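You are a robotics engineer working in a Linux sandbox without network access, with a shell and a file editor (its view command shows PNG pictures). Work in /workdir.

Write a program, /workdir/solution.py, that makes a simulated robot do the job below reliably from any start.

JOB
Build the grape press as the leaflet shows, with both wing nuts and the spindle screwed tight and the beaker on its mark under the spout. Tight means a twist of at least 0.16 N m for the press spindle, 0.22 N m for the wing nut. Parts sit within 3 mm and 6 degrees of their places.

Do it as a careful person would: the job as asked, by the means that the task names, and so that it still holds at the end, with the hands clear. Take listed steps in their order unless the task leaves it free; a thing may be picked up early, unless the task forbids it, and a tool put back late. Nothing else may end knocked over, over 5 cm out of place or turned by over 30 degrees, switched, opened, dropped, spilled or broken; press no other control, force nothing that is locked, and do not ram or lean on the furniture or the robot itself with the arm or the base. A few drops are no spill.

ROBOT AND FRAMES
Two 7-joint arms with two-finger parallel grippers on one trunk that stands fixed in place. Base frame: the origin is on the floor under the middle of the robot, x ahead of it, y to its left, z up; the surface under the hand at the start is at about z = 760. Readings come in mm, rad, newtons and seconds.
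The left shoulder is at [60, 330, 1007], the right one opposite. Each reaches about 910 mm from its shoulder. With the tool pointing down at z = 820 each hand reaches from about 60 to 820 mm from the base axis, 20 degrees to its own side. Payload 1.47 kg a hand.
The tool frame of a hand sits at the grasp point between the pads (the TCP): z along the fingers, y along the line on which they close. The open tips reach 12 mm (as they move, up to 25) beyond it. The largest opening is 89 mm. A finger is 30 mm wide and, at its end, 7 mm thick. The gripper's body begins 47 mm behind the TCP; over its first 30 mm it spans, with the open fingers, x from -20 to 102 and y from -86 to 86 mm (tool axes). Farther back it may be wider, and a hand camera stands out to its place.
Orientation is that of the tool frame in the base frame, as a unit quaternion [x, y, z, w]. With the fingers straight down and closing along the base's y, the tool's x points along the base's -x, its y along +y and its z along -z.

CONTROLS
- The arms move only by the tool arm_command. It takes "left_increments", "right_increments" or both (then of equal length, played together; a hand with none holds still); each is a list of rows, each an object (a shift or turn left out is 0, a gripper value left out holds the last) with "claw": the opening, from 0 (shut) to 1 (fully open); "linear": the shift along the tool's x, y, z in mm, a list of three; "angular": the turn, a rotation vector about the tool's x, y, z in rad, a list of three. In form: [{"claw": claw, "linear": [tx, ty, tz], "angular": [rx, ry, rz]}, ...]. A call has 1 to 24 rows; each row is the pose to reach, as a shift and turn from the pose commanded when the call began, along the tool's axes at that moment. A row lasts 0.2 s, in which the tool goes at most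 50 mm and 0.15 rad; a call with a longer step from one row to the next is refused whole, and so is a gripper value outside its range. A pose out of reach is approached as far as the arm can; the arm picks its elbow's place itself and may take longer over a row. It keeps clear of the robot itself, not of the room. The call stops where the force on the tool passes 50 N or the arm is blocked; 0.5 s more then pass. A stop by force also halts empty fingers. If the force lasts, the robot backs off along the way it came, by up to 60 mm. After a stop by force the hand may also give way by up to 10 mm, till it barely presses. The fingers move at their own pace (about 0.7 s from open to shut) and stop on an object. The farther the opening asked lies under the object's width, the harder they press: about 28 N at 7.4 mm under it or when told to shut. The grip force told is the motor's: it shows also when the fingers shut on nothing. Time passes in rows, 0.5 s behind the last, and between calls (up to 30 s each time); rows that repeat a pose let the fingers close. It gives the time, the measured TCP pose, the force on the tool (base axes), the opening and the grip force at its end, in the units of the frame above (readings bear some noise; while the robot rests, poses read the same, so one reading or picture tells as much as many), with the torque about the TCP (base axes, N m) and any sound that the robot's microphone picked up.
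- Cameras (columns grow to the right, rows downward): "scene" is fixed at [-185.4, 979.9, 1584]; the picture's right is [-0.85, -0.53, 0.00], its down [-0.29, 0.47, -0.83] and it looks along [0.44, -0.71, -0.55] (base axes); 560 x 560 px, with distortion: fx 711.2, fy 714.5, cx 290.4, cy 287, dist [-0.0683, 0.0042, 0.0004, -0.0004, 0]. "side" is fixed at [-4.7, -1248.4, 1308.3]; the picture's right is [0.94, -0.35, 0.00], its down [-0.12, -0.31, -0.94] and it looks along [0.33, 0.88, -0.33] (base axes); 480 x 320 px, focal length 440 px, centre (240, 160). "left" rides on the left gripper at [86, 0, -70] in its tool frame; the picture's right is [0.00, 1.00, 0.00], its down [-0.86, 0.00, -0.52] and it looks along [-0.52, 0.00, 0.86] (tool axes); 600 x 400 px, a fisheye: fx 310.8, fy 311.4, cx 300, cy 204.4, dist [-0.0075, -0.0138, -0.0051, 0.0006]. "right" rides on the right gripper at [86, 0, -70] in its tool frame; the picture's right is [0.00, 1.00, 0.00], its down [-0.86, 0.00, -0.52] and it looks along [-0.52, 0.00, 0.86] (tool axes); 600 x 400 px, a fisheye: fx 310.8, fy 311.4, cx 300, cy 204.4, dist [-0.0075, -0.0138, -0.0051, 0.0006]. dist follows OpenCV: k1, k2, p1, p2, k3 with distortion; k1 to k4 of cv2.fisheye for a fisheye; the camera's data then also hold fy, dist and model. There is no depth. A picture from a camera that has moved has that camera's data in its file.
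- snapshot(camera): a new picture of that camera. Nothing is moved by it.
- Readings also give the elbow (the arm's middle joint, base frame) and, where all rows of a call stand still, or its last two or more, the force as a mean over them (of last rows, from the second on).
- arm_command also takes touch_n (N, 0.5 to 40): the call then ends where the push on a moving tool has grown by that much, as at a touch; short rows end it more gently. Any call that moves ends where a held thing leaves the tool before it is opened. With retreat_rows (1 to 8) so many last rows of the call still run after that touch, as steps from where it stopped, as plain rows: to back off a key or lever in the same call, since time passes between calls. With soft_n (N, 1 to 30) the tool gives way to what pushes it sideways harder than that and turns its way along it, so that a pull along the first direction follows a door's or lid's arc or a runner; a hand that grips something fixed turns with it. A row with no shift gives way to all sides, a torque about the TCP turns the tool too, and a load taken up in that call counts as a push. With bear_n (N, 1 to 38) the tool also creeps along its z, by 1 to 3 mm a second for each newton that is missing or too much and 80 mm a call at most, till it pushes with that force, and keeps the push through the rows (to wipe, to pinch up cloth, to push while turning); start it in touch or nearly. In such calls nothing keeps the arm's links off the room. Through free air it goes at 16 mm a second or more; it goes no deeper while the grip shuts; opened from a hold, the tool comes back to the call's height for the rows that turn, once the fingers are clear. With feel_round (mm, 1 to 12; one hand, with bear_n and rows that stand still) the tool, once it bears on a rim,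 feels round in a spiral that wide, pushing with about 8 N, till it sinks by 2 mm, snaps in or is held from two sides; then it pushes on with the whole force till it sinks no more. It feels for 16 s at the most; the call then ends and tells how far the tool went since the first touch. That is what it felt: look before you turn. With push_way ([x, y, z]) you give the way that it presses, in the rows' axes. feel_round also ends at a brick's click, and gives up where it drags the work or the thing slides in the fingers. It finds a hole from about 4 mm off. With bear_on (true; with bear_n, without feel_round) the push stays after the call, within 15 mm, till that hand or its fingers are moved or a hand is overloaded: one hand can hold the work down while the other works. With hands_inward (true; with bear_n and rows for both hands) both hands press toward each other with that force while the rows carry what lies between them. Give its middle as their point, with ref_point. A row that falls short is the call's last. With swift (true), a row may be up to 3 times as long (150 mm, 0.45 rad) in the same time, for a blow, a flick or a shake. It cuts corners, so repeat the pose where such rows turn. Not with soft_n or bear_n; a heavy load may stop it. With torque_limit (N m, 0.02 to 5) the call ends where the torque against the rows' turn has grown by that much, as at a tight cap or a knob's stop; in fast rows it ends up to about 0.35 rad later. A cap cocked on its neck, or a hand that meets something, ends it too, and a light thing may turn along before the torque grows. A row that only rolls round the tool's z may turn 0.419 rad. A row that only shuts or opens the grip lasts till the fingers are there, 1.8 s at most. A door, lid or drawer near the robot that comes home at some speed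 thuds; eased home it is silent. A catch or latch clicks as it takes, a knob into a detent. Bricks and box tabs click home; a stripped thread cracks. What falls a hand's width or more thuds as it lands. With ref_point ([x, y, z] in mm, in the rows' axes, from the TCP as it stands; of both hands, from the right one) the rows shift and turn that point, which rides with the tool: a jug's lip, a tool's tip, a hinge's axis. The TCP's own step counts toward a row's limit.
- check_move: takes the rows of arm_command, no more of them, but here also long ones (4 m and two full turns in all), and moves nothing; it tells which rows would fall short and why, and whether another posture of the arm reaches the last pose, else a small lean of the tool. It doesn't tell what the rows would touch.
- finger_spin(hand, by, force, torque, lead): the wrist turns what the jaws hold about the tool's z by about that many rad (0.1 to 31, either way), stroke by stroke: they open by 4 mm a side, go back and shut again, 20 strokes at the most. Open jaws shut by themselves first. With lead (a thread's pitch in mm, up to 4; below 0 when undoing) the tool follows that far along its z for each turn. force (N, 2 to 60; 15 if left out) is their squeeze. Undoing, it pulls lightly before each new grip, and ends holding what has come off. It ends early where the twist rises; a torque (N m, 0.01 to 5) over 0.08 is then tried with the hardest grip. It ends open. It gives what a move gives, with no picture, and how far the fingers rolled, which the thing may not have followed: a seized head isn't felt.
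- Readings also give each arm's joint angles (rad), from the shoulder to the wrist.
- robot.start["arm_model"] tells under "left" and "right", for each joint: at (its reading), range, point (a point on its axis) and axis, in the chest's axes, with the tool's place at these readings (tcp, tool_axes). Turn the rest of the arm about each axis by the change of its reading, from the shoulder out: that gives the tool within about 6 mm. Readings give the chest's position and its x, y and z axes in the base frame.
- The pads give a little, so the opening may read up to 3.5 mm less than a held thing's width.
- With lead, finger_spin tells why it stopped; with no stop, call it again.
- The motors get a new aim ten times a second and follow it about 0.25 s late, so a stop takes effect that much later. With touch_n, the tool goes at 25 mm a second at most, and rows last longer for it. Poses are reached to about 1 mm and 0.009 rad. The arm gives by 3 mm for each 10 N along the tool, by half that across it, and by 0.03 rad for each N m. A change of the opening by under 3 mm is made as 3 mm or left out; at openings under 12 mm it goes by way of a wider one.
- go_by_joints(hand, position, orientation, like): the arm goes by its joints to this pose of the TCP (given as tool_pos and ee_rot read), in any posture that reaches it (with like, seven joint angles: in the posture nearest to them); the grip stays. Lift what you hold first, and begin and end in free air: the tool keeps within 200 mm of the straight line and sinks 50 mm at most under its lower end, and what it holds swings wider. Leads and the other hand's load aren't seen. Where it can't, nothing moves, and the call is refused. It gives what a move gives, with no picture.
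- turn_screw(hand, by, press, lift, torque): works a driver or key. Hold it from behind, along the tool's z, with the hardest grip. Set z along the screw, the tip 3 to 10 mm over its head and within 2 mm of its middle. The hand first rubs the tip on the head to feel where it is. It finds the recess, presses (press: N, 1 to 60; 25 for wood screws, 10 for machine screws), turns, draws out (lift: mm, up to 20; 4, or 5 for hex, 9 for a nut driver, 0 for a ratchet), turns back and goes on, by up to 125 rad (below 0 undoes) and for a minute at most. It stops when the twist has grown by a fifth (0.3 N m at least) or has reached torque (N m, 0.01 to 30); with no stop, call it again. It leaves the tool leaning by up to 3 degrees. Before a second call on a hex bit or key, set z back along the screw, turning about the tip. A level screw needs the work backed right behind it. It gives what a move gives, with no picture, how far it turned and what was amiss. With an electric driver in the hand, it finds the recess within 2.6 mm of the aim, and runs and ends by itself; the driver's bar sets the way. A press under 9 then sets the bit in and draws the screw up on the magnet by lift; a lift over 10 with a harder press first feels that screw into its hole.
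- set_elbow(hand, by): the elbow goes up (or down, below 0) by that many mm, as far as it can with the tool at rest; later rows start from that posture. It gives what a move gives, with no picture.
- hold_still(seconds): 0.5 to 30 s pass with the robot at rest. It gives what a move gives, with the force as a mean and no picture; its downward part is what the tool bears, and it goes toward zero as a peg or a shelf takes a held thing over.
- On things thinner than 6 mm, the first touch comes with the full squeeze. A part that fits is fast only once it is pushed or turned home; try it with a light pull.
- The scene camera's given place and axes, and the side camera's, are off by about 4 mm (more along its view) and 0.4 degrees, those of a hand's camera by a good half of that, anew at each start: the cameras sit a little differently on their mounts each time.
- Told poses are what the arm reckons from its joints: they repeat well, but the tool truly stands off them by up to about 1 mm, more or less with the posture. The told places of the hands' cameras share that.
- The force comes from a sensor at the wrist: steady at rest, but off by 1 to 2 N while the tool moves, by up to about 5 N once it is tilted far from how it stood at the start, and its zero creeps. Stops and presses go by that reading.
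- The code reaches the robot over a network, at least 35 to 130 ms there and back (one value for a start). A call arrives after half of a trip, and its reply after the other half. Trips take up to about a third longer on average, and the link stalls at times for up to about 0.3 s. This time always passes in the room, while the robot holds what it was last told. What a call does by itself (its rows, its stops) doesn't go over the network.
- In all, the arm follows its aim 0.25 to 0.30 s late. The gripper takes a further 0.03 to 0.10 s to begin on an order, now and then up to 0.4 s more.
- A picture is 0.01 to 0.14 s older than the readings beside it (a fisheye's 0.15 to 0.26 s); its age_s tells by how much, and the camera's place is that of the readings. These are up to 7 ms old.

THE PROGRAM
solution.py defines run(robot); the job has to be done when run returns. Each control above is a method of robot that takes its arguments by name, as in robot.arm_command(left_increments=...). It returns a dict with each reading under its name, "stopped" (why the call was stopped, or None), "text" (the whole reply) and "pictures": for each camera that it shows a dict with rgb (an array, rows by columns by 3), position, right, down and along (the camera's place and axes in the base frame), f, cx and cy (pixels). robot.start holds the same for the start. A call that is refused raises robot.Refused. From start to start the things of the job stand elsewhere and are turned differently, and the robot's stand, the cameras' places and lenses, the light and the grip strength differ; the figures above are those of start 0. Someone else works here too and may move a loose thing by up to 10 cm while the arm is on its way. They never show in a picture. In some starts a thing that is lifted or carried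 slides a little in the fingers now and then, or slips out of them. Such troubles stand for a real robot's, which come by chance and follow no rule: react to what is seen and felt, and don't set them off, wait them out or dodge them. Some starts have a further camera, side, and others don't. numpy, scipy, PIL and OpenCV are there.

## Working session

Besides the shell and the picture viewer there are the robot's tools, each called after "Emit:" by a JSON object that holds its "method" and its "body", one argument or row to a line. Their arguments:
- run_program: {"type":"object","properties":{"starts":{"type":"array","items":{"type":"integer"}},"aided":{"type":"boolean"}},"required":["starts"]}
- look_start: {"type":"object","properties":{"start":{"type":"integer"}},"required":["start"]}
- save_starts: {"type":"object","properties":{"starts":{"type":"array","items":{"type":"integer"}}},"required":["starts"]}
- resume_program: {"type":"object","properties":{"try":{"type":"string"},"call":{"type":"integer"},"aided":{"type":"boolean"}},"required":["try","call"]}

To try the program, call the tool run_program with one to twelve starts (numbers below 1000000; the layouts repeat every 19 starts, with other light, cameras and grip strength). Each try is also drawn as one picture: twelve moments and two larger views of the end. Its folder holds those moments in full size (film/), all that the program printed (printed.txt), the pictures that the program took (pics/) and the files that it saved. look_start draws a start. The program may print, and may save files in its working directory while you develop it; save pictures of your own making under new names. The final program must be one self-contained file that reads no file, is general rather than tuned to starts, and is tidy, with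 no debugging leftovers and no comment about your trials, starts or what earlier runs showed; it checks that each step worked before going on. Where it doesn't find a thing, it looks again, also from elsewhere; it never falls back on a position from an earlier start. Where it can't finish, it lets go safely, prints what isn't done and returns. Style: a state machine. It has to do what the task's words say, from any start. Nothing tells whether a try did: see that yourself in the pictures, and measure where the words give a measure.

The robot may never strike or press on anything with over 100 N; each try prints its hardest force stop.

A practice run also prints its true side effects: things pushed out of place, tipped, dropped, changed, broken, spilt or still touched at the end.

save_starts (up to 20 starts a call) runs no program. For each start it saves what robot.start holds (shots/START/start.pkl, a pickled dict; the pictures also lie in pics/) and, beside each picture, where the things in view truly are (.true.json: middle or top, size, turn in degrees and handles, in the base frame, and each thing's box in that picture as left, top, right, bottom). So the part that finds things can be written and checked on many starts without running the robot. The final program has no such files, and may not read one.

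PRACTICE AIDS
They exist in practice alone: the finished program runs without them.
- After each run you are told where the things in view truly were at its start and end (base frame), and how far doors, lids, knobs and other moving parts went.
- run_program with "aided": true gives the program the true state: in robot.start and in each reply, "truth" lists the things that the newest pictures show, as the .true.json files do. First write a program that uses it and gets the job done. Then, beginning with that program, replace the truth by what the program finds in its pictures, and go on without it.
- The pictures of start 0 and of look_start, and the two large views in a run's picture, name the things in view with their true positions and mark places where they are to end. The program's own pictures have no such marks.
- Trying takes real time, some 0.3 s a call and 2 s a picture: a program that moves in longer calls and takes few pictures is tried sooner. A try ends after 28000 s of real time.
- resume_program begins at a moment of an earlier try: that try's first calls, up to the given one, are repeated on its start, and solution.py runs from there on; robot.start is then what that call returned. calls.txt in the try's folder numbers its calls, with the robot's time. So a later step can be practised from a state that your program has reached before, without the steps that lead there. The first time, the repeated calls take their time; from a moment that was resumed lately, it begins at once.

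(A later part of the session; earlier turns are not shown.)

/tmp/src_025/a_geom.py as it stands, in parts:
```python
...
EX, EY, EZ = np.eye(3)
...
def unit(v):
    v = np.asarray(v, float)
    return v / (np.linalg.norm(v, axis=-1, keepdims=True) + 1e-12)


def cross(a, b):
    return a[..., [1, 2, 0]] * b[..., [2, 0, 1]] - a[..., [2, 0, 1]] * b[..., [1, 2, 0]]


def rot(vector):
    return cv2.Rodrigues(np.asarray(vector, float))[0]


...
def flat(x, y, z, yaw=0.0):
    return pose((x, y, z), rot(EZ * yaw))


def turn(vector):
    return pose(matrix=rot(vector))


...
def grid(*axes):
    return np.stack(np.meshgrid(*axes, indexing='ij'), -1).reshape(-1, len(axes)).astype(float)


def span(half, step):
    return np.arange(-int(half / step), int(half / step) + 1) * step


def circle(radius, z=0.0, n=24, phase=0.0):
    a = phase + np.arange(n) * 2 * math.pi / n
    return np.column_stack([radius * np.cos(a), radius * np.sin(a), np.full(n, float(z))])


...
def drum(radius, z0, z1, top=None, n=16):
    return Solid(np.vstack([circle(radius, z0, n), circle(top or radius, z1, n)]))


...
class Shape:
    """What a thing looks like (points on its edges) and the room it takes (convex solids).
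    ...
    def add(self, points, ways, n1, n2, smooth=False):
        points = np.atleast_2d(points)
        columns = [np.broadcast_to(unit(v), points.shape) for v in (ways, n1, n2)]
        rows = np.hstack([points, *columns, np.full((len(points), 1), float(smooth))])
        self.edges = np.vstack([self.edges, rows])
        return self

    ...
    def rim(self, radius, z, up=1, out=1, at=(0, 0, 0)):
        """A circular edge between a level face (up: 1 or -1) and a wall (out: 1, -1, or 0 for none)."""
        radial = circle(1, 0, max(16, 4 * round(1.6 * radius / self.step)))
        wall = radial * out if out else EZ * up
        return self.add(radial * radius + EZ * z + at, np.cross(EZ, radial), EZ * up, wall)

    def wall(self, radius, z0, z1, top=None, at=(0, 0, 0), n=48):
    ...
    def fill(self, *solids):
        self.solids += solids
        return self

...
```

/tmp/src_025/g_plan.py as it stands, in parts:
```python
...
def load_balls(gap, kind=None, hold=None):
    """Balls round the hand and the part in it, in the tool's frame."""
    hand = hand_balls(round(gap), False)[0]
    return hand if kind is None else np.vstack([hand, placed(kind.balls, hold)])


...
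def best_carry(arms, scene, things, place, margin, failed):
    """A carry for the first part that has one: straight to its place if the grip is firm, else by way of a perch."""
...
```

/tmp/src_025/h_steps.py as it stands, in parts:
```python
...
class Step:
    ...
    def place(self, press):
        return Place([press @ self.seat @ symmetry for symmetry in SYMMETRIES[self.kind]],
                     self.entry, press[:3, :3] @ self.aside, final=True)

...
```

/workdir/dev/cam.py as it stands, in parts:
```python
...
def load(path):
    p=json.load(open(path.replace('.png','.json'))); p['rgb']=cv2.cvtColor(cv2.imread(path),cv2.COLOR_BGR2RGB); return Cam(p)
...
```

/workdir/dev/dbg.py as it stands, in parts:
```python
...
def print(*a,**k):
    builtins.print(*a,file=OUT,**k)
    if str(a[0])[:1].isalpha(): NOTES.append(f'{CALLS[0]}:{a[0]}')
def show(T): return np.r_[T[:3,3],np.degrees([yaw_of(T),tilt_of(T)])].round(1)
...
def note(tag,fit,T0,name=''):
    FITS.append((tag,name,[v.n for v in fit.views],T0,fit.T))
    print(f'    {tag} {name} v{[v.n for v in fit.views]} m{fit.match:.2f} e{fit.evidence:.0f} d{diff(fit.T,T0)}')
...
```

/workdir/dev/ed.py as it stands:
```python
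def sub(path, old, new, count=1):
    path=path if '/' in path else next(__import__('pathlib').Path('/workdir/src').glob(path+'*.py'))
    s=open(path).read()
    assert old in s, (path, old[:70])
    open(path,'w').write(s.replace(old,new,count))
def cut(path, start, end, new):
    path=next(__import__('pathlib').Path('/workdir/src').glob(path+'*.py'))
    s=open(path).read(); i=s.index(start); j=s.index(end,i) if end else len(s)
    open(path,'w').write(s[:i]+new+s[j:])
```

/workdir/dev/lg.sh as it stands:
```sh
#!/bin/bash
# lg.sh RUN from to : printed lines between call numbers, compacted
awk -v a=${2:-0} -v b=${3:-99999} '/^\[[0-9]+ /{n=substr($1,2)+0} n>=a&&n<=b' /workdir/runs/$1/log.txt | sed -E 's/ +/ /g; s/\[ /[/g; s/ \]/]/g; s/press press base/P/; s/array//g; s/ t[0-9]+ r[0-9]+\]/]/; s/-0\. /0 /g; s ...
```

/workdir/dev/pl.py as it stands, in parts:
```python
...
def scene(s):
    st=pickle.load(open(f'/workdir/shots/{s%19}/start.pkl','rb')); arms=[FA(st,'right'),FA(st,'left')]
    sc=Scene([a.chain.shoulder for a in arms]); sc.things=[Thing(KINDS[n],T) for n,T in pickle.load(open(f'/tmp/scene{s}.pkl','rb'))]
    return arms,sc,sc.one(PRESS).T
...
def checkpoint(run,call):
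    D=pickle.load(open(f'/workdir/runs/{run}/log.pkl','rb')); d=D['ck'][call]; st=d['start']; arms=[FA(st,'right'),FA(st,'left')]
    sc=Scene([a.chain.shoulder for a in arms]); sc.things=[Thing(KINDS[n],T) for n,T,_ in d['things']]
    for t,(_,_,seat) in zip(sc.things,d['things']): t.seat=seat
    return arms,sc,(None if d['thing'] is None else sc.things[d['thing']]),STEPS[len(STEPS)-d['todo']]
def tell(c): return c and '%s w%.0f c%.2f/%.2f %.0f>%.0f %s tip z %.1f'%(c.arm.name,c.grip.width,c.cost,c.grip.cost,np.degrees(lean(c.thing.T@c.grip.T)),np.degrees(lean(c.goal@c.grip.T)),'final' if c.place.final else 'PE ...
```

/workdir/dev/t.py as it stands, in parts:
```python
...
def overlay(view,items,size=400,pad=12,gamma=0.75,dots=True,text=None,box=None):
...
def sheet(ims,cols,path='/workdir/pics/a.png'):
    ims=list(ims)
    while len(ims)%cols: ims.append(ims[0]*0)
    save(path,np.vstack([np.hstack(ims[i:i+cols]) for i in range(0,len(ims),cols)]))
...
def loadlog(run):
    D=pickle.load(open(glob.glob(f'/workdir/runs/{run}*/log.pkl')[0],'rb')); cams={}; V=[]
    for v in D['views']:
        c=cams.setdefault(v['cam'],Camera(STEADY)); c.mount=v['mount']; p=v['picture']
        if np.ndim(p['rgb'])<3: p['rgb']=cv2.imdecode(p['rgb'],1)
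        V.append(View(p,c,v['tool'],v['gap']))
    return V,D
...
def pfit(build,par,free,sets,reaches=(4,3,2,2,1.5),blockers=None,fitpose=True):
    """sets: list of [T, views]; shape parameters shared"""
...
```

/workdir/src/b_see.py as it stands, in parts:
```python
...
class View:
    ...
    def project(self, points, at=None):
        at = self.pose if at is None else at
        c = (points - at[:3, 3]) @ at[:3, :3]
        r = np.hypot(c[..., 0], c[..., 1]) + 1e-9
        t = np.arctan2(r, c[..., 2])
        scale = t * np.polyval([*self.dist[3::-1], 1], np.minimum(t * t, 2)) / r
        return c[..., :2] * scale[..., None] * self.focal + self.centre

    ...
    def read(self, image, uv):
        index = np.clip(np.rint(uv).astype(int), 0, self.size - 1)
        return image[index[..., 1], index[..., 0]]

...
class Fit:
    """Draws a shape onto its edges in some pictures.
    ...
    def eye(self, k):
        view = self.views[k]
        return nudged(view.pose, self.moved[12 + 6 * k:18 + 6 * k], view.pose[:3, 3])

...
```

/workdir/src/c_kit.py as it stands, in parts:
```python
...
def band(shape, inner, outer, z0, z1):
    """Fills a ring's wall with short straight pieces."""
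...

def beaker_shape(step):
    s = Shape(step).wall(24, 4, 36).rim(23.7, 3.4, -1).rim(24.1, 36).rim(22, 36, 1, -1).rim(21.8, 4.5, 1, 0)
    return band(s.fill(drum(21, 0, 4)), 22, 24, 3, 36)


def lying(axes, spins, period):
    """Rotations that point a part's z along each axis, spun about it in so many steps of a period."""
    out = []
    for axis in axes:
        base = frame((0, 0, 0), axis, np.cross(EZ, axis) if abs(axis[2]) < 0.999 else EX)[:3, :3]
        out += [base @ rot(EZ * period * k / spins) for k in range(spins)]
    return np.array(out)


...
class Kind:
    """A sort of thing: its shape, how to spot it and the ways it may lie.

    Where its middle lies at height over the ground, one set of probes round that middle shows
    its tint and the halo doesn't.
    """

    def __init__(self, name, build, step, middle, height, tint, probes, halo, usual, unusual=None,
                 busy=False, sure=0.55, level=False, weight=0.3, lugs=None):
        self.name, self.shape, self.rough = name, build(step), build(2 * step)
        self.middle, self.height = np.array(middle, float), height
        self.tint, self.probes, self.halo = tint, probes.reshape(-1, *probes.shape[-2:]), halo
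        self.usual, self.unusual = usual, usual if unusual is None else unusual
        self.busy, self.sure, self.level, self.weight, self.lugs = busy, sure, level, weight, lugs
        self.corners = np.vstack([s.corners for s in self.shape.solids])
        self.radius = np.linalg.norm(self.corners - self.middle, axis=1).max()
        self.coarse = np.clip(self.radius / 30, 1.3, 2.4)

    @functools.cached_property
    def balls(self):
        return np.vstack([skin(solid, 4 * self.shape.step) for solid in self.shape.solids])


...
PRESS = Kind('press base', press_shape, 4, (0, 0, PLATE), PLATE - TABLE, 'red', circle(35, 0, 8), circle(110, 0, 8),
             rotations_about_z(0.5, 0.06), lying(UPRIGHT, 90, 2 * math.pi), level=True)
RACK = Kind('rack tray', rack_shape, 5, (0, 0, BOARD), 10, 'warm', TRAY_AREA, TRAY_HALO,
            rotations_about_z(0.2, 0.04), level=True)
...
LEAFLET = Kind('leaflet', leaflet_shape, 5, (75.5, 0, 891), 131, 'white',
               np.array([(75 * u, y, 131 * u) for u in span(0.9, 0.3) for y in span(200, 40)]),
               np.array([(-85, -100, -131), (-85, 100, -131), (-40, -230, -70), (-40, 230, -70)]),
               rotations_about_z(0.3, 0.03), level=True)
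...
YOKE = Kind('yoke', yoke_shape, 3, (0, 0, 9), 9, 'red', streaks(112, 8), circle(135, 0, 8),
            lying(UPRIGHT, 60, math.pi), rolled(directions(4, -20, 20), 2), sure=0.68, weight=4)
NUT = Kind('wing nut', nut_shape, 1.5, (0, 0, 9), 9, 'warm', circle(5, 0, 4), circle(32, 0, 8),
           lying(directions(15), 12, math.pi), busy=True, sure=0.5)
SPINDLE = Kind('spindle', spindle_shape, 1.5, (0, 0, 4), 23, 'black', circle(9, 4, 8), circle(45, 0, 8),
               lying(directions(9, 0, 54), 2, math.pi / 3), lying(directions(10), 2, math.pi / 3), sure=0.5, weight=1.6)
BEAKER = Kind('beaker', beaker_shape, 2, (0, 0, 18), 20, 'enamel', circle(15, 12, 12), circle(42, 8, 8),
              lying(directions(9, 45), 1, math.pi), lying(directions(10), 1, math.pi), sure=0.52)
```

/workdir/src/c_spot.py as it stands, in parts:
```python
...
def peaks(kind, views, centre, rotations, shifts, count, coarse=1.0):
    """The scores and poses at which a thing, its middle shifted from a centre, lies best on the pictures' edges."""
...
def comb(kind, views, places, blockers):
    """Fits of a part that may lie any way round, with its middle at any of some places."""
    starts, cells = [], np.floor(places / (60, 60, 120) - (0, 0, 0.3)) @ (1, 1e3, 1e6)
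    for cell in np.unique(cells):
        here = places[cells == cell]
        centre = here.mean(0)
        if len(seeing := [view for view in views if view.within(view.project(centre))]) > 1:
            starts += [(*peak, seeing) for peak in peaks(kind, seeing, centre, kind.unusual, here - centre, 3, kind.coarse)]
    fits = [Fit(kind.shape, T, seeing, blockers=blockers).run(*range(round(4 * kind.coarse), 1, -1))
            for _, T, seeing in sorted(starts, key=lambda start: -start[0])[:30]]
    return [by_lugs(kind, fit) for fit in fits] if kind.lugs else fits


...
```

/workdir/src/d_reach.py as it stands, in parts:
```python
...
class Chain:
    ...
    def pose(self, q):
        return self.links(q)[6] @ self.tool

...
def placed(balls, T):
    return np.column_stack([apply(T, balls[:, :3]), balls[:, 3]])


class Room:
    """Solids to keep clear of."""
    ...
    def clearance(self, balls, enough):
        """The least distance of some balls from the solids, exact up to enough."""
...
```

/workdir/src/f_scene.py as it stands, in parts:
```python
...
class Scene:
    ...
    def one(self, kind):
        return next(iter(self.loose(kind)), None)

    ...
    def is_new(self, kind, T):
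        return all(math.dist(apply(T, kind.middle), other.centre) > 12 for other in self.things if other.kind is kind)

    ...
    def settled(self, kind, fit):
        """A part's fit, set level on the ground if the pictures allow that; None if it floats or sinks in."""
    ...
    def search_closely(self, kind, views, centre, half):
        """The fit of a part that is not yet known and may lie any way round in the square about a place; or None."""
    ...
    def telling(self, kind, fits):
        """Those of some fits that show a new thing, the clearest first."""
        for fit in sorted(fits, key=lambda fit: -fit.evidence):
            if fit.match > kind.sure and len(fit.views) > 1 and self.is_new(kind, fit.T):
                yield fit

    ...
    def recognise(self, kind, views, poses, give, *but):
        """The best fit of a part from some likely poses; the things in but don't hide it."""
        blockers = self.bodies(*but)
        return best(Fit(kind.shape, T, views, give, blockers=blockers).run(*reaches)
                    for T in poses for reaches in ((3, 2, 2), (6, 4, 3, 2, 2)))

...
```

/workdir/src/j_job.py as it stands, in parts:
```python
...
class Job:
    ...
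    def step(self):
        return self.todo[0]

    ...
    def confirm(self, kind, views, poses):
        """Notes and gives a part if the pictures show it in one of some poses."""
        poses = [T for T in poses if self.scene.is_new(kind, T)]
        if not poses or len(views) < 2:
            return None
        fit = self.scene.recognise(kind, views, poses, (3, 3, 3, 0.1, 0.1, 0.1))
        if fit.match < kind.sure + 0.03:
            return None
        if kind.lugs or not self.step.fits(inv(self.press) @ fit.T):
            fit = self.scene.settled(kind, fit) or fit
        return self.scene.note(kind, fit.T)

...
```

```bash
cd /workdir; cat > /tmp/v9.py <<'E'
exec(open('/workdir/dev/pl.py').read())
ims=[]
for run,vs in (('026_start86',(86,88,90,94)),('026_start82',(102,104,110,132))):
    V,D=loadlog(run)
    for n in vs:
        f=[f for f in D['fits'] if n in f[2] and f[1]=='yoke']
        ims.append(overlay(V[n],[(YOKE.shape,f[0][4])] if f else [],380,dots=False,text=str(n),box=None if f else (100,0,500,400)))
sheet(ims,4)
E
python3 /tmp/v9.py
```

```text
(no output)
```

View /workdir/pics/a.png

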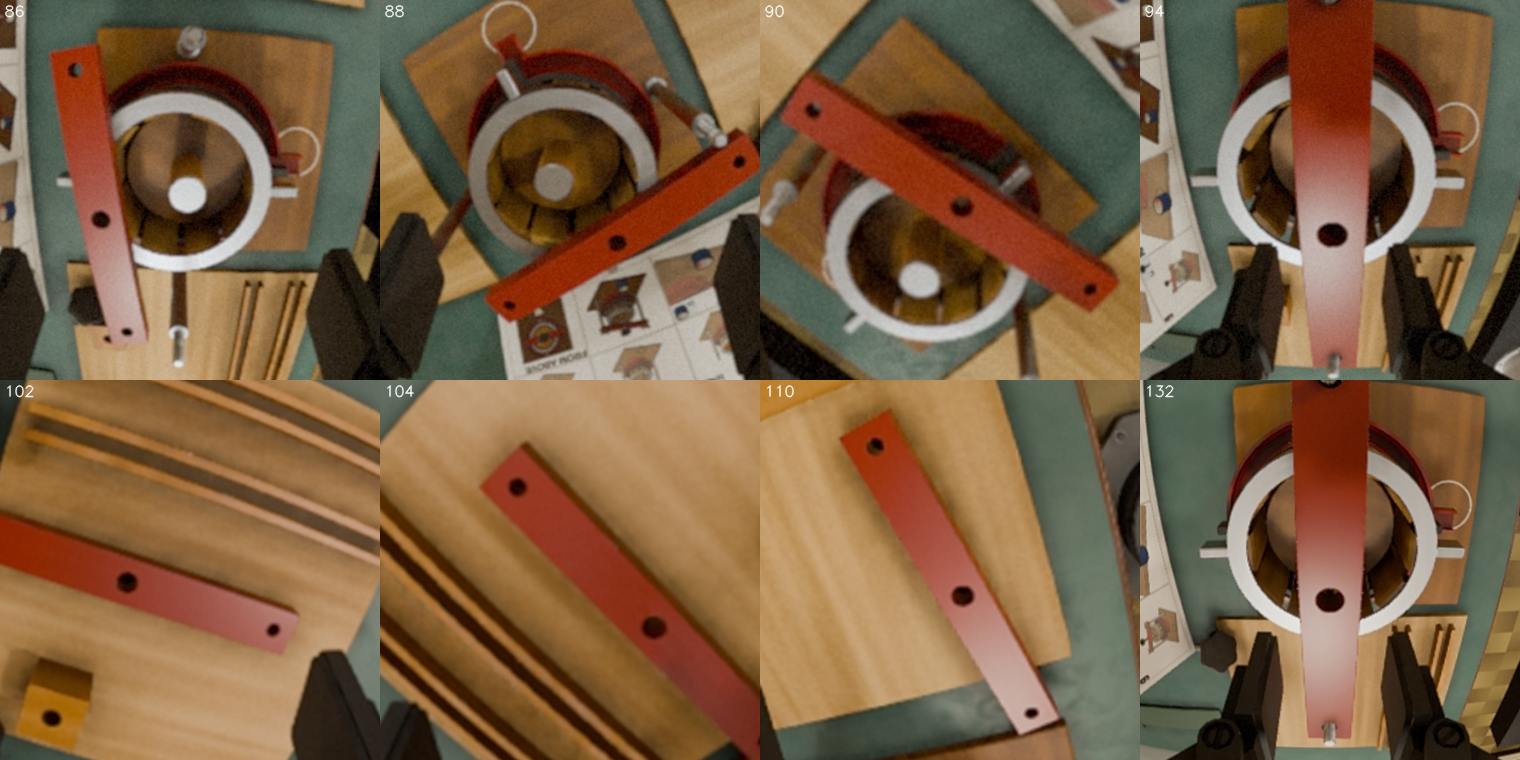

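```bash
cd /workdir; dev/lg.sh 026_start80 962 1030 | cut -c1-330 | tail -n +4 | head -14;  dev/lg.sh 026_start85 1234 1460 | cut -c1-900 | head -12; for s in 84 87 88; do grep -E "closely beaker.*\(|rec beaker" runs/026_start$s/log.txt | sed -n 2,5p | cut -c1-150; done
```

```text
[962] approach  | rec beaker v[127] m0.60 e74 d[1. 0.7 0 0 0 0.]
[966] grasp  | feel free [0 0.2 -0.1] F[-0.3 0.5 -0.6] | shut 47.5 F[-0.4 0.1 -0.7] | load [0.2 0.1 -0.9] |DROP beaker u0.22 [37. -436. 865.] | shut 0.0 F[-0.1 0.1 -0.2] |beaker, transport: injected
[974] recover 
[976] find  | rec beaker v[128, 129, 130] m0.05 e-454 d[-0.2 -6.7 -0.2 -10.6 1.5 0.6] | closely beaker v[128, 129, 130] 8.2s None | rec beaker v[131, 132, 133] m0.07 e-404 d[0.2 -6.8 -2.1 -11.2 -0.8 -0.3] | closely beaker v[131, 132, 133] 7.3s None | rec beaker v[134, 135, 136] m0.07 e-419 d[3.3 -8.5 1.8 -10.9 -1.1 -0.6] | close

[1234] plan  | right w48 c0.51/0.16 15>15 final [475. -493. 790.]
[1234] approach  | rec beaker v[184] m0.71 e126 d[0.6 0.6 -0.3 0 0 -0.]
[1238] grasp  | feel free [0. 0.5 -0.1] F[-0.8 0.2 0.6] | shut 47.2 F[-0.7 0.2 0.7] | load [-0.4 0 -0.6]
[1242] transport  | ! 1244 ['heard: thud', 'stopped (right hand): the held thing left the tool; the commanded pose is now the measured one'] |beaker, transport: the right arm was stopped on its way
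[1244] recover 
[1246] find  | rec beaker v[185, 186, 187] m0.06 e-418 d[-1.7 4.6 -3. 4.2 2.1 -0.1] | closely beaker v[185, 186, 187] 5.4s None | rec beaker v[188, 189, 190] m0.10 e-289 d[-3.1 3. -6.1 3.8 2.6 0.4] | closely beaker v[188, 189, 190] 6.3s None | closely beaker v[191, 192, 193] 5.5s None | closely beaker v[194, 195, 196] 6.8s (0.57, 39, ([221.4, -350. , 815.9]), ([0.79, 0 , -0.61])) | rec beaker v[197, 198, 199] m0.11 e-178 d[0.7 0.9 1. -0.5 3. -0.6] | closely beaker v[200, 201, 202] 6.4s (0.69, 46, ([414.4, -107.5, 831.3]), ([-0.4 , -0.41, -0.82])) | rec beaker v[203, 204, 205] m0.50 e17 d[-0.4 0.3 1.5 4. -0.9 -1.5] | rec beaker v[206, 207, 208] m0.19 e-215 d[-2.5 4.1 -1. 8.2 3.4 0.] | closely beaker v[206, 207, 208] 6.8s None | closely beaker v[209, 210, 211] 5.8s None | closely beaker v[212, 213, 214] 6.1s None | rec beaker v[215, 216, 217] m0.38 e-23 d[-0.4 0.1 2.9 -1.2 -3. -0.1] | clos
[1426] recover 
[1426] find_press_again  | P v[239, 240, 241] m0.69 e3409 d[0 0.2 0.2 0 0. -0.1]
[1435] find  | closely beaker v[242, 243, 244] 5.1s None | closely beaker v[245, 246, 247] 5.6s None | closely beaker v[248, 249, 250] 6.1s None | closely beaker v[251, 252, 253] 6.9s (0.53, 120, ([466.6, -463.6, 787.4]), ([0.09, 0.03, 1.])) | rec beaker v[254, 255, 256] m0.37 e-37 d[1.2 0 -1.3 -0.9 -2. -0.1] | closely beaker v[257, 258, 259] 5.9s (0.52, 68, ([390.7, -125.1, 809.]), ([0.44, 0.39, 0.81])) | rec beaker v[260, 261, 262] m0.27 e-66 d[1.7 -2. -1. -6.4 3.8 1.5] | closely beaker v[263, 264, 265] 6.2s None | closely beaker v[266, 267, 268] 5.7s (0.72, 96, ([470.2, -453.7, 781.]), ([0.01, 0.04, 1.])) | rec beaker v[269, 270, 271] m0.20 e-178 d[-0.5 -7.7 -0.1 -6. -3.6 -0.4] | closely beaker v[272, 273, 274] 6.3s (0.57, 33, ([433.4, 58.6, 773.9]), ([0.01, 0.96, 0.29])) |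 rec beaker v[275, 276, 277] m0.17 e-251 d[2.5 2.8 -0.5 6.4 -0.8 2.] | rec beaker v[278, 279, 280] m0.38 e-15 d[-
    rec beaker v[154] m0.88 e190 d[ 0.3  0.4  0.1  0.   0.  -0. ]
    rec beaker v[155, 156, 157] m0.38 e-20 d[-2.1  1.2 -4.7  2.8  5.5 -0.2]
    closely beaker v[155, 156, 157] 6.9s (0.52, 28, array([ 554.3, -191.9, 1009.3]), array([0.68, 0.  , 0.74]))
    rec beaker v[158, 159, 160] m0.14 e-305 d[ 1.8  3.6  0.2  0.3 -2.2 -1.1]
    rec beaker v[173, 174, 175] m0.07 e-415 d[-0.4  0.7  0.9  6.6  0.7  1.4]
    closely beaker v[173, 174, 175] 5.1s (0.59, 33, array([ 753.9, -682.3,  784.2]), array([-0.16, -0.93,  0.34]))
    rec beaker v[176, 177, 178] m0.05 e-411 d[-1.1  2.4  3.9  1.1  0.5  0.2]
    closely beaker v[176, 177, 178] 4.3s (0.53, 38, array([ 766.3, -342.4,  775.4]), array([ 0.  , -0.78, -0.62]))
    rec beaker v[112, 113, 114] m0.10 e-381 d[ 0.8 -4.7 -2.6 -2.2 -1.2 -0.5]
    rec beaker v[115, 116, 117] m0.07 e-325 d[-0.4 -1.3  1.4 -0.1  3.1  1.3]
    rec beaker v[118, 119, 120] m0.08 e-384 d[-0.3 -4.3 -0.1 -9.5  0.3 -0.2]
    closely beaker v[127, 128, 129] 7.0s (0.57, 73, array([ 711.7, -424.5,  790.5]), array([-0.76,  0.01, -0.65]))
```

```bash
cd /workdir; cat > /tmp/v9.py <<'E'
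exec(open('/workdir/dev/pl.py').read())
ims=[]
V,D=loadlog('026_start85')
for n in (185,186,187,254,255,256):
    T=flat(468,-463,772)
    ims.append(overlay(V[n],[(BEAKER.shape,T)],260,pad=20,text=str(n)))
f=Fit(BEAKER.shape,T,V[185:188]).run(5,4,3,2); print(f.match,f.evidence,show(f.T))
f=Fit(BEAKER.shape,T,V[254:257]).run(5,4,3,2); print(f.match,f.evidence,show(f.T))
V,D=loadlog('026_start80')
print([ (i,t['centre'],t['tilt'],t['yaw']) for i,v in enumerate(D['views']) if i in (128,131,150) for t in v['truth'] if 'beaker' in t['name']])
fs=[f for f in D['fits'] if f[1]=='beaker'][-1]
for n in (128,129,130,*fs[2]):
    uv=V[n].project(np.array([546,-687,783.])); ims.append(overlay(V[n],[(BEAKER.shape,fs[4])],260,text=str(n),box=(*(uv-70),*(uv+70))))
sheet(ims,6); print(show(fs[4]))
E
python3 /tmp/v9.py; grep -E "closely beaker.*\(|rec beaker" runs/026_start80/log.txt | tail -n 14 | cut -c1-130
```

```text
0.39454316949261997 -3.68286066375515 [ 468.22 -462.29  768.93    6.42    4.08]
0.4032229767142873 7.420145331049866 [ 468.06 -464.07  768.4    -6.43    3.81]
[(128, [546.0, -687.0, 783.0], 92, -175.0), (131, [546.0, -687.0, 783.0], 92, -175.0), (150, [546.0, -687.0, 783.0], 92, -175.0)]
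[ 543.07 -153.12  812.18  110.49   98.04]
    closely beaker v[152, 153, 154] 6.9s (0.82, 22, array([ 558.4, -142.7,  806.8]), array([ 0.89,  0.45, -0.12]))
    rec beaker v[155, 156, 157] m0.81 e20 d[-0.1 -0.3 -0.1  0.   0.1  0.4]
    rec beaker v[158, 159, 160] m0.83 e36 d[-0.4  1.   0.8 -0.1  0.2  0. ]
    rec beaker v[164, 165, 166] m0.42 e7 d[ 0.7  1.  -1.4  1.4 -2.5  0.7]
    closely beaker v[164, 165, 166] 7.1s (0.61, 84, array([463.4, -46.9, 789.9]), array([-0.01,  0.98,  0.21]))
    rec beaker v[167, 168, 169] m0.17 e-196 d[ 0.  -0.3  9.5 -1.5  0.2 -0.1]
    rec beaker v[170, 171, 172] m0.85 e56 d[ 0.6 -0.6  0.3  0.2 -1.1 -1.9]
    rec beaker v[173, 174, 175] m0.80 e62 d[-0.   0.1  2.7  0.   0.2  1.3]
    rec beaker v[176, 177, 178] m0.81 e65 d[ 0.2 -0.6 -1.6 -0.2  0.  -1.4]
    rec beaker v[182, 183, 184] m0.77 e49 d[-0.2 -2.3  1.3 -1.5  3.5  0.5]
    rec beaker v[185, 186, 187] m0.86 e72 d[ 0.2  0.   0.2 -0.2 -1.1 -4. ]
    rec beaker v[188, 189, 190] m0.80 e58 d[ 0.5 -1.  -0.7  0.2 -0.1  0.6]
    rec beaker v[194, 195, 196] m0.76 e58 d[ 1.5 -1.2  0.3  0.7 -2.4 -2. ]
    rec beaker v[197, 198, 199] m0.71 e51 d[-1.6  2.3 -0.1 -0.5  1.5  0.2]
```

View /workdir/pics/a.png

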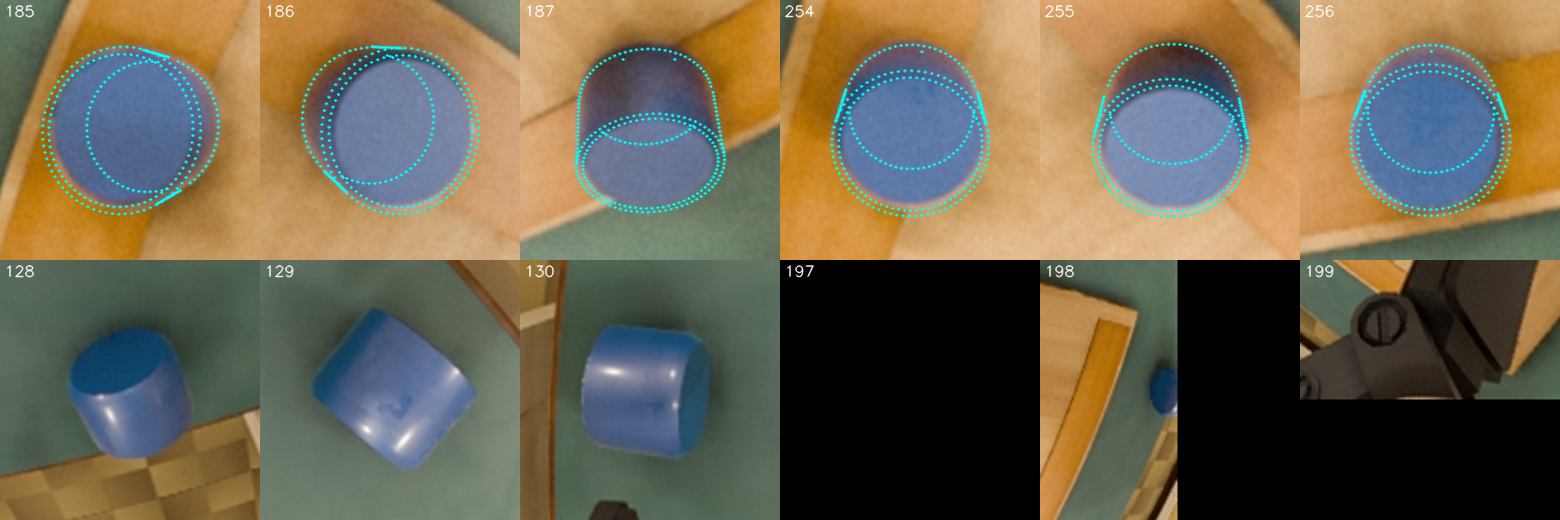

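```bash
cd /workdir; cat > /tmp/v9.py <<'E'
exec(open('/workdir/dev/pl.py').read())
def build(p):
    s=Shape(2); rad=circle(1,0,76); way=np.cross(EZ,rad); bev=unit(rad*p['z1']-EZ*(p['r1']-p['r0']))
    s.wall(p['r1'],p['z1'],36,p['r2']) if False else None
    s.add(rad*p['r0'],way,-EZ,bev).add(rad*p['r1']+EZ*p['z1'],way,bev,rad,True)
    side=[circle(1,0,48,k*math.pi/48) for k in(-1,1)]; lo,hi=circle(p['r1'],p['z1'],48),circle(p['r2'],p['h'],48)
    for sh in (np.arange(16)+.5)/16: s.add(lo+sh*(hi-lo),hi-lo,*side,smooth=True)
    s.add(rad*p['r2']+EZ*p['h'],way,EZ,rad).add(rad*p['r3']+EZ*p['h'],way,EZ,-rad).add(rad*p['r4']+EZ*p['z4'],way,EZ,EZ)
    return band(s.fill(drum(20,0.5,3)),22.5,23.5,4,35.5)
V,D=loadlog('026_start85'); U,E=loadlog('026_start80')
inv_T=pose((468,-463,807),rot(EX*math.pi))
sets=[[inv_T,V[185:188]+V[254:257]]]
p=dict(r0=22,r1=23.8,z1=3.4,r2=24.1,h=36,r3=22,r4=21.8,z4=4.5)
import copy
K=copy.copy(BEAKER); K.shape=K.rough=build(p)
f=max((Fit(K.shape,T,U[128:131]).run(5,4,3,2) for _,T in peaks(K,U[128:131],np.array([546,-687,783.]),K.unusual,grid(span(6,3),span(6,3),span(4,4)),8)),key=lambda f:f.evidence); print(f.match,f.T[:3,2])
sets.append([f.T,U[128:131]])
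for run in ('026_start82','026_start70','026_start86'):
    W,F=loadlog(run); f=[f for f in F['fits'] if f[1]=='beaker' and f[0]=='rec' and len(f[2])==3][-1]; sets.append([f[4],[W[i] for i in f[2]]])
p=pfit(build,p,list(p),sets)
sh=build(p); ims=[]
for T,vs in sets:
    print('%.2f %.2f'%(Fit(sh,T,vs).run(2,2).match,Fit(BEAKER.shape,T,vs).run(2,2).match),show(T))
    ims+=[overlay(v,[(sh,T)],260) for v in vs[:3]]
sheet(ims[:12],6)
E
python3 /tmp/v9.py
```

```text
0.4490353912367139 [-0.07  1.    0.  ]
{'r0': 21.15, 'r1': 23.81, 'z1': 5.67, 'r2': 24.06, 'h': 37.48, 'r3': 22.02, 'r4': 23.19, 'z4': 1.49} med 0.4
0.66 0.60 [ 467.27 -463.38  807.52   -2.59  178.53]
0.57 0.48 [ 546.97 -706.2   784.72 -176.66   89.83]
0.87 0.91 [ 407.31 -290.7   768.07   -1.55    0.18]
0.85 0.88 [ 303.57 -369.35  767.67    1.28    0.09]
0.72 0.74 [ 334.67 -174.94  770.97   81.27    0.16]
```

View /workdir/pics/a.png

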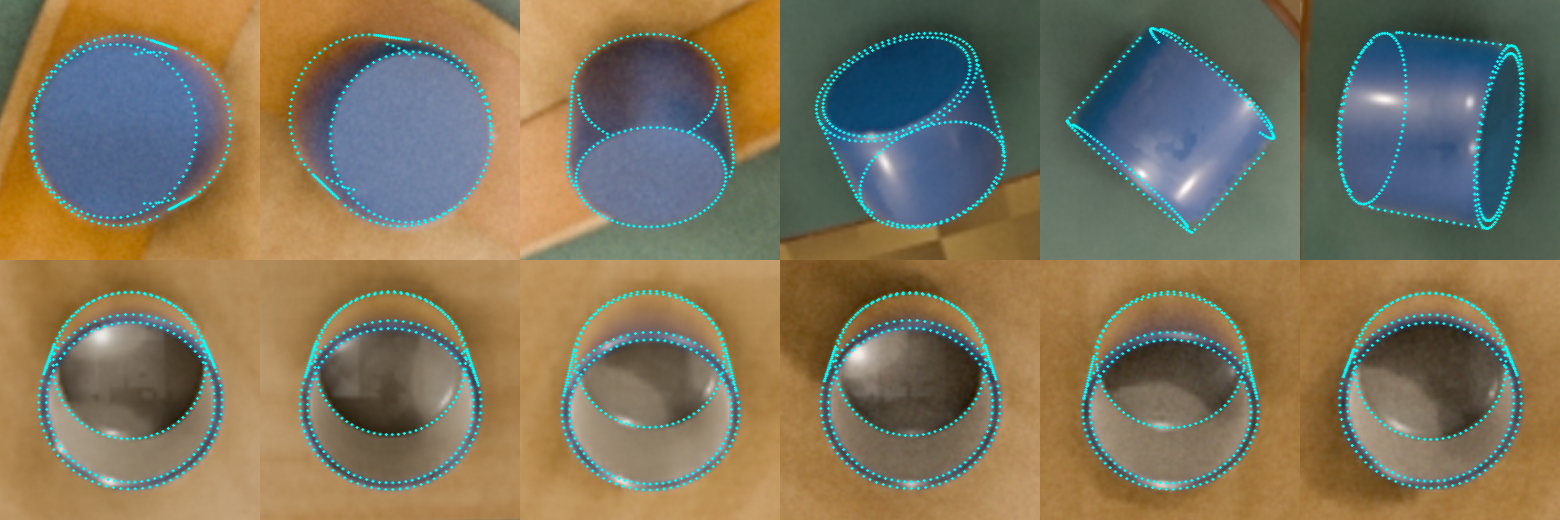

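```bash
cd /workdir; python3 - <<'E'
s=open('/tmp/v9.py').read()
s=s.replace("sets.append([f.T,U[128:131]])","sets.append([f.T@pose((0,0,36),rot(EX*math.pi)),U[128:131]])").replace("p=pfit(build,p,list(p),sets)","p=pfit(build,p,['r0','r1','z1','r2','r3'],sets); p=pfit(build,p,['r0','r1','z1','r2','r3','r4','z4'],sets)")
s=s.replace("s.fill(drum(20,0.5,3)),22.5,23.5,4,35.5","s.fill(drum(21,0,4,22.5)),22,23,3,36")
open('/tmp/v9.py','w').write(s)
E
python3 /tmp/v9.py
```

```text
0.4490353912367139 [-0.07  1.    0.  ]
{'r0': 21.01, 'r1': 24.04, 'z1': 5.78, 'r2': 24.11, 'r3': 22.04} med 0.32
{'r0': 21.02, 'r1': 24.04, 'z1': 5.71, 'r2': 24.1, 'r3': 22.04, 'r4': 23.13, 'z4': 0.37} med 0.34
0.68 0.61 [ 467.35 -463.3   807.51   -0.39  179.82]
0.74 0.67 [ 544.67 -668.62  784.31 -175.12   91.74]
0.87 0.90 [ 407.32 -290.68  769.45   -2.2     0.15]
0.85 0.87 [ 303.54 -369.29  769.03    2.01    0.21]
0.72 0.74 [ 334.63 -175.07  772.25   82.82    0.42]
```

View /workdir/pics/a.png

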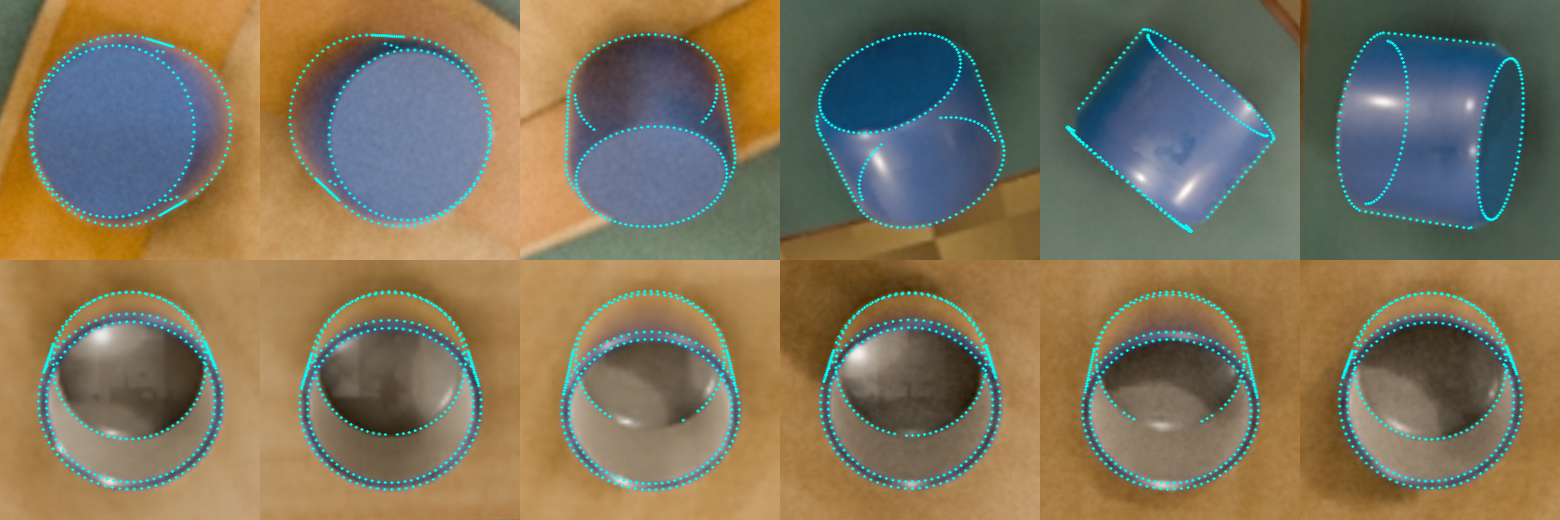

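```bash
cd /workdir; cat > /tmp/e7.py <<'E'
exec(open('/workdir/dev/ed.py').read())
cut('c_kit',"def beaker_shape","def lying",'''def beaker_shape(step):
    s = Shape(step).wall(24, 5.7, 36).rim(21, 0, -1).rim(24.1, 36).rim(22, 36, 1, -1).rim(21.8, 4.5, 1, 0)
    radial = circle(1, 0, round(150 / step))
    s.add(radial * 24 + 5.7 * EZ, np.cross(EZ, radial), radial - 0.5 * EZ, radial, smooth=True)
    return band(s.fill(drum(21, 0, 4.4, 23.4)), 22, 24, 4.4, 36)


''')
sub('c_spot',"""    fits = [Fit(kind.shape, T, seeing, blockers=blockers).run(*range(round(4 * kind.coarse), 1, -1))
            for _, T, seeing in sorted(starts, key=lambda start: -start[0])[:30]]
""","""    starts.sort(key=lambda start: -start[0])
    over = pose(kind.middle) @ turn(EX * math.pi) @ pose(-kind.middle)
    fits = [Fit(kind.shape, T @ flip, seeing, blockers=blockers).run(*range(round(4 * kind.coarse), 1, -1))
            for flip, count in ((np.eye(4), 30), (over, 6)) for _, T, seeing in starts[:count]]
""")
sub('c_kit',"""    @functools.cached_property
    def balls(self):""","""    def shown_by(self, fit):
        \"\"\"Whether a fit found enough of the edges, and in more than one picture.\"\"\"
        return fit.match > self.sure and fit.evidence > 2 * min(self.radius, 35) and len(fit.views) > 1

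    @functools.cached_property
    def balls(self):""")
sub('f_',"if fit.match > kind.sure and len(fit.views) > 1 and self.is_new(kind, fit.T):","if kind.shown_by(fit) and self.is_new(kind, fit.T):")
sub('j_',"""        if not poses or len(views) < 2:
            return None
        fit = self.scene.recognise(kind, views, poses, (3, 3, 3, 0.1, 0.1, 0.1))
        if fit.match < kind.sure + 0.03:
            return None
""","""        if not poses or not kind.shown_by(fit := self.scene.recognise(kind, views, poses, (3, 3, 3, 0.1, 0.1, 0.1))):
            return None
""")
E
python3 /tmp/e7.py; cat > /tmp/v9.py <<'E'
exec(open('/workdir/dev/pl.py').read())
for run,call,vs in (('026_start85',1246,(185,254,266)),('026_start80',976,(128,131))):
    V,D=loadlog(run); arms,sc,th,step=checkpoint(run,call); sc.things.remove(th)
    for n in vs:
        c=np.array([470,-470,770.]) if '85' in run else np.array([540,-620,770.])
        f=sc.search_closely(BEAKER,V[n:n+3],c,140); print(f and (f.match,f.evidence,show(f.T)))
        if f and n in (185,128):
            t=sc.note(BEAKER,(sc.settled(BEAKER,f) or f).T); print(tell(best_carry(arms,sc,[t],step.place(sc.one(PRESS).T),.3,[]))); sc.things.remove(t)
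E
OPENBLAS_NUM_THREADS=1 python3 /tmp/v9.py; dev/lg.sh 026_start81 913 1000 | cut -c1-300 | grep -E "plan|grasp|approach|find "; grep -h -B3 "arm was stopped" runs/026_start{70,82}/log.txt | cut -c1-250; dev/lg.sh 026_start87 480 517 | cut -c1-420|tail -n +3; dev/lg.sh 026_start83 710 760 | cut -c1-400 | head -8
```

```text
(0.7224579458916954, 271.4611044983466, array([ 467.43, -463.12,  807.83,  -56.64,  179.36]))
right w48 c1.34/0.27 44>45 PERCH tip z 784.7
(0.682902022120701, 196.0457017413924, array([ 467.51, -463.48,  807.08,   43.55,  179.49]))
(0.7315323522321249, 98.80975183725158, array([ 469.38, -456.17,  764.25,   34.78,    2.78]))
None
(0.9053458161140565, 328.04063427963194, array([ 544.65, -668.8 ,  784.16, -175.11,   91.53]))
[913] plan  | left w52 c0.95/0.19 14>45 final [657. 125. 796.]
[913] approach  | rec spindle v[139] m0.41 e5 d[2.8 0.5 0 0 0. 0.]
[919] grasp  | feel touch [-3.7 -6.1 27.] F[-1.4 0.4 1.1] |spindle, grasp: the fingers met something
[924] find  | rec spindle v[140, 141, 142] m0.74 e211 d[0.6 0 -1.6 0 0.3 3.]
[935] plan  | left w52 c1.11/0.21 14>45 final [661. 126. 795.]
[935] approach  | rec spindle v[143] m0.79 e67 d[0.2 0 0.1 0 0 0.]
[939] grasp  | feel touch [-2.7 -5.6 22.] F[-1.6 0.6 1.1] |spindle, grasp: the fingers met something
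[944] find  | rec spindle v[144, 145, 146] m0.72 e206 d[-0.2 0.1 -0.7 0.1 0.6 -0.]
[955] plan  | left w52 c1.51/0.41 29>30 final [661. 126. 795.]
[955] approach  | rec spindle v[147] m0.66 e61 d[0.1 -0.1 0.1 0 0 0.]
[959] grasp  | feel touch [-6.2 -12.9 24.6] F[-0.5 -0.1 0.9] |spindle, grasp: the fingers met something
[978] find  | rec spindle v[151, 152, 153] m0.74 e213 d[-0.9 -0.2 -0.6 0 0.3 -0.2]
[991] plan  | left w52 c1.74/0.19 14>45 final [660. 126. 795.]
[991] approach  | rec spindle v[154] m0.77 e65 d[0.1 0.2 0.3 0 0 0.]
[995] grasp  | feel free [-0.3 0.4 -0.1] F[-0.3 1.7 1.9] | shut 51.4 F[-1.2 0.2 0.2] | load [0.4 0.4 -1.5]
    refused 1301 go_by_joints it found no way there; nothing moved
    ! 1302 ['left hand out of reach, approached as far as the arm can: row 8 (row 8: the arm would meet the other arm; short by 16.0 mm and 0.052 rad)']
    ! 1303 ['left hand out of reach, approached as far as the arm can: row 1 (row 1: the arm would meet the other arm; short by 24.0 mm and 0.0 rad)']
beaker, approach: the left arm was stopped on its way
--
    refused 500 go_by_joints it found no way there; nothing moved
    ! 501 ['left hand out of reach, approached as far as the arm can: row 7 (row 7: the arm would meet the other arm; short by 16.0 mm and 0.035 rad)']
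    ! 502 ['left hand out of reach, approached as far as the arm can: row 1 (row 1: the arm would meet the other arm; short by 26.0 mm and 0.017 rad)']
lower hoop, approach: the left arm was stopped on its way
[485] transport 
[488] align  | hand lower hoop v78 m0.56 d[-1.6 -0.6 7. -0.4 -9.8 -0.8] | P v[78] m0.73 e1100 d[-0.7 0.5 0 0. 0 0.1]
[490] seat  | feel touch [-0.1 -0.7 8.6] F[-1. 0.2 0.2] | feel touch [-0.2 0.5 8.6] F[-0.7 -0.3 0.1]
[495] release 
[497] check  | P v[79] m0.78 e1047 d[-0.5 0.4 0 0. 0 -0.] | rec lower hoop v[79] m0.69 e114 d[0.3 0.1 -1.1 0.2 -1.1 -0.8] | P v[80, 81, 82] m0.74 e4087 d[-0.6 -0.3 -0.2 0 0.1 -0.] | rec lower hoop v[80, 81, 82] m0.56 e284 d[0.4 -0.3 -2.9 0.1 -1.2 -0.3] |lower hoop, check: it does not sit right
[509] recover 
[509] find  | rec lower hoop v[83, 84, 85] m0.62 e391 d[-0.1 0.2 0.2 -0.9 -0.6 0.1]

[714] plan  |wing nut, plan: no grip fits in
[714] recover 
[714] find  | rec wing nut v[108, 109, 110] m0.81 e241 d[0.1 0.2 1.7 0.2 -0.2 0.1]
[723] plan  |wing nut, plan: no grip fits in
[723] recover 
[723] find_press_again  | P v[111, 112, 113] m0.69 e3574 d[0.6 1.2 0 0 0 0.1]
[732] find  | rec wing nut v[114, 115, 116] m0.77 e223 d[0.3 0.4 1.7 0.7 0 0.1]
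```

```bash
cd /workdir; cat > /tmp/v9.py <<'E'
exec(open('/workdir/dev/pl.py').read())
ims=[]
V,D=loadlog('026_start83'); f=[f for f in D['fits'] if 108 in f[2] and f[1]=='wing nut'][-1]; ims+=[overlay(V[n],[(NUT.shape,f[4])],400,pad=70) for n in (108,109)]
V,D=loadlog('026_start81'); arms,sc,th,step=checkpoint('026_start81',935)
ims+=[overlay(V[n],[(t.kind.shape,t.T) for t in sc.things if t.kind in (LEAFLET,SPINDLE)],400,box=(100,0,500,400)) for n in (139,140)]
sheet(ims,4)
for c,n,k,r in D['trace']:
    if c in (922,942,962):
        print(c,n,r['stopped'],r['left_force'],r['left_moment']); q=np.array(r['left_joint angles']); T=pose(r['left_tool_pos'],Rotation.from_quat(r['left_ee_rot']).as_matrix())
        print({t.kind.name:(round(Room(t.bodies).clearance(placed(load_balls(61),T),99)),round(Room(t.bodies).clearance(arms[1].chain.balls(q),99))) for t in sc.things if t.kind in (LEAFLET,RACK,PRESS,SPINDLE,YOKE,NUT)})
for run,calls in (('026_start70',(1303,)),('026_start82',(502,))):
    D=pickle.load(open(f'/workdir/runs/{run}/log.pkl','rb')); arms=checkpoint(run,sorted(D['ck'])[5])[0]; ch=arms[1].chain
    for c,n,k,r in D['trace']:
        if c in calls:
            q=np.array(r['left_joint angles']); print(r['left_tool_pos'],r['right_tool_pos'],r['right_elbow'],ch.other_arm.clearance(ch.balls(q),200),ch.other_arm.clearance(placed(load_balls(58),ch.pose(q)),200))
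E
OPENBLAS_NUM_THREADS=1 python3 /tmp/v9.py
```

```text
922 arm_command stopped in row 1 (left hand): the force on the tool changed by as much as was asked; the commanded pose now lies on the row's line, as far along as the tool got [-1.4, 0.4, 1.1] [0.01, -0.06, -0.02]
{'press base': (85, 65), 'leaflet': (15, 99), 'rack tray': (5, 99), 'yoke': (62, 59), 'wing nut': (99, 99), 'spindle': (8, 99)}
942 arm_command stopped in row 1 (left hand): the force on the tool changed by as much as was asked; the commanded pose now lies on the row's line, as far along as the tool got [-1.6, 0.6, 1.1] [-0.08, -0.12, -0.04]
{'press base': (62, 63), 'leaflet': (17, 99), 'rack tray': (4, 99), 'yoke': (37, 55), 'wing nut': (99, 99), 'spindle': (9, 99)}
962 arm_command stopped in row 1 (left hand): the force on the tool changed by as much as was asked; the commanded pose now lies on the row's line, as far along as the tool got [-0.5, -0.1, 0.9] [-0.05, -0.03, -0.06]
{'press base': (49, 27), 'leaflet': (20, 99), 'rack tray': (5, 99), 'yoke': (41, 39), 'wing nut': (99, 99), 'spindle': (10, 99)}
[300.6, -350.3, 988.0] [199.6, -639.9, 1136.5] [26.9, -261.9, 1295.3] 36.4069181928417 38.59496657263804
[316.2, -310.9, 949.9] [200.0, -639.9, 1137.5] [26.1, -263.0, 1294.9] 46.078464915085874 34.2168727891314
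```

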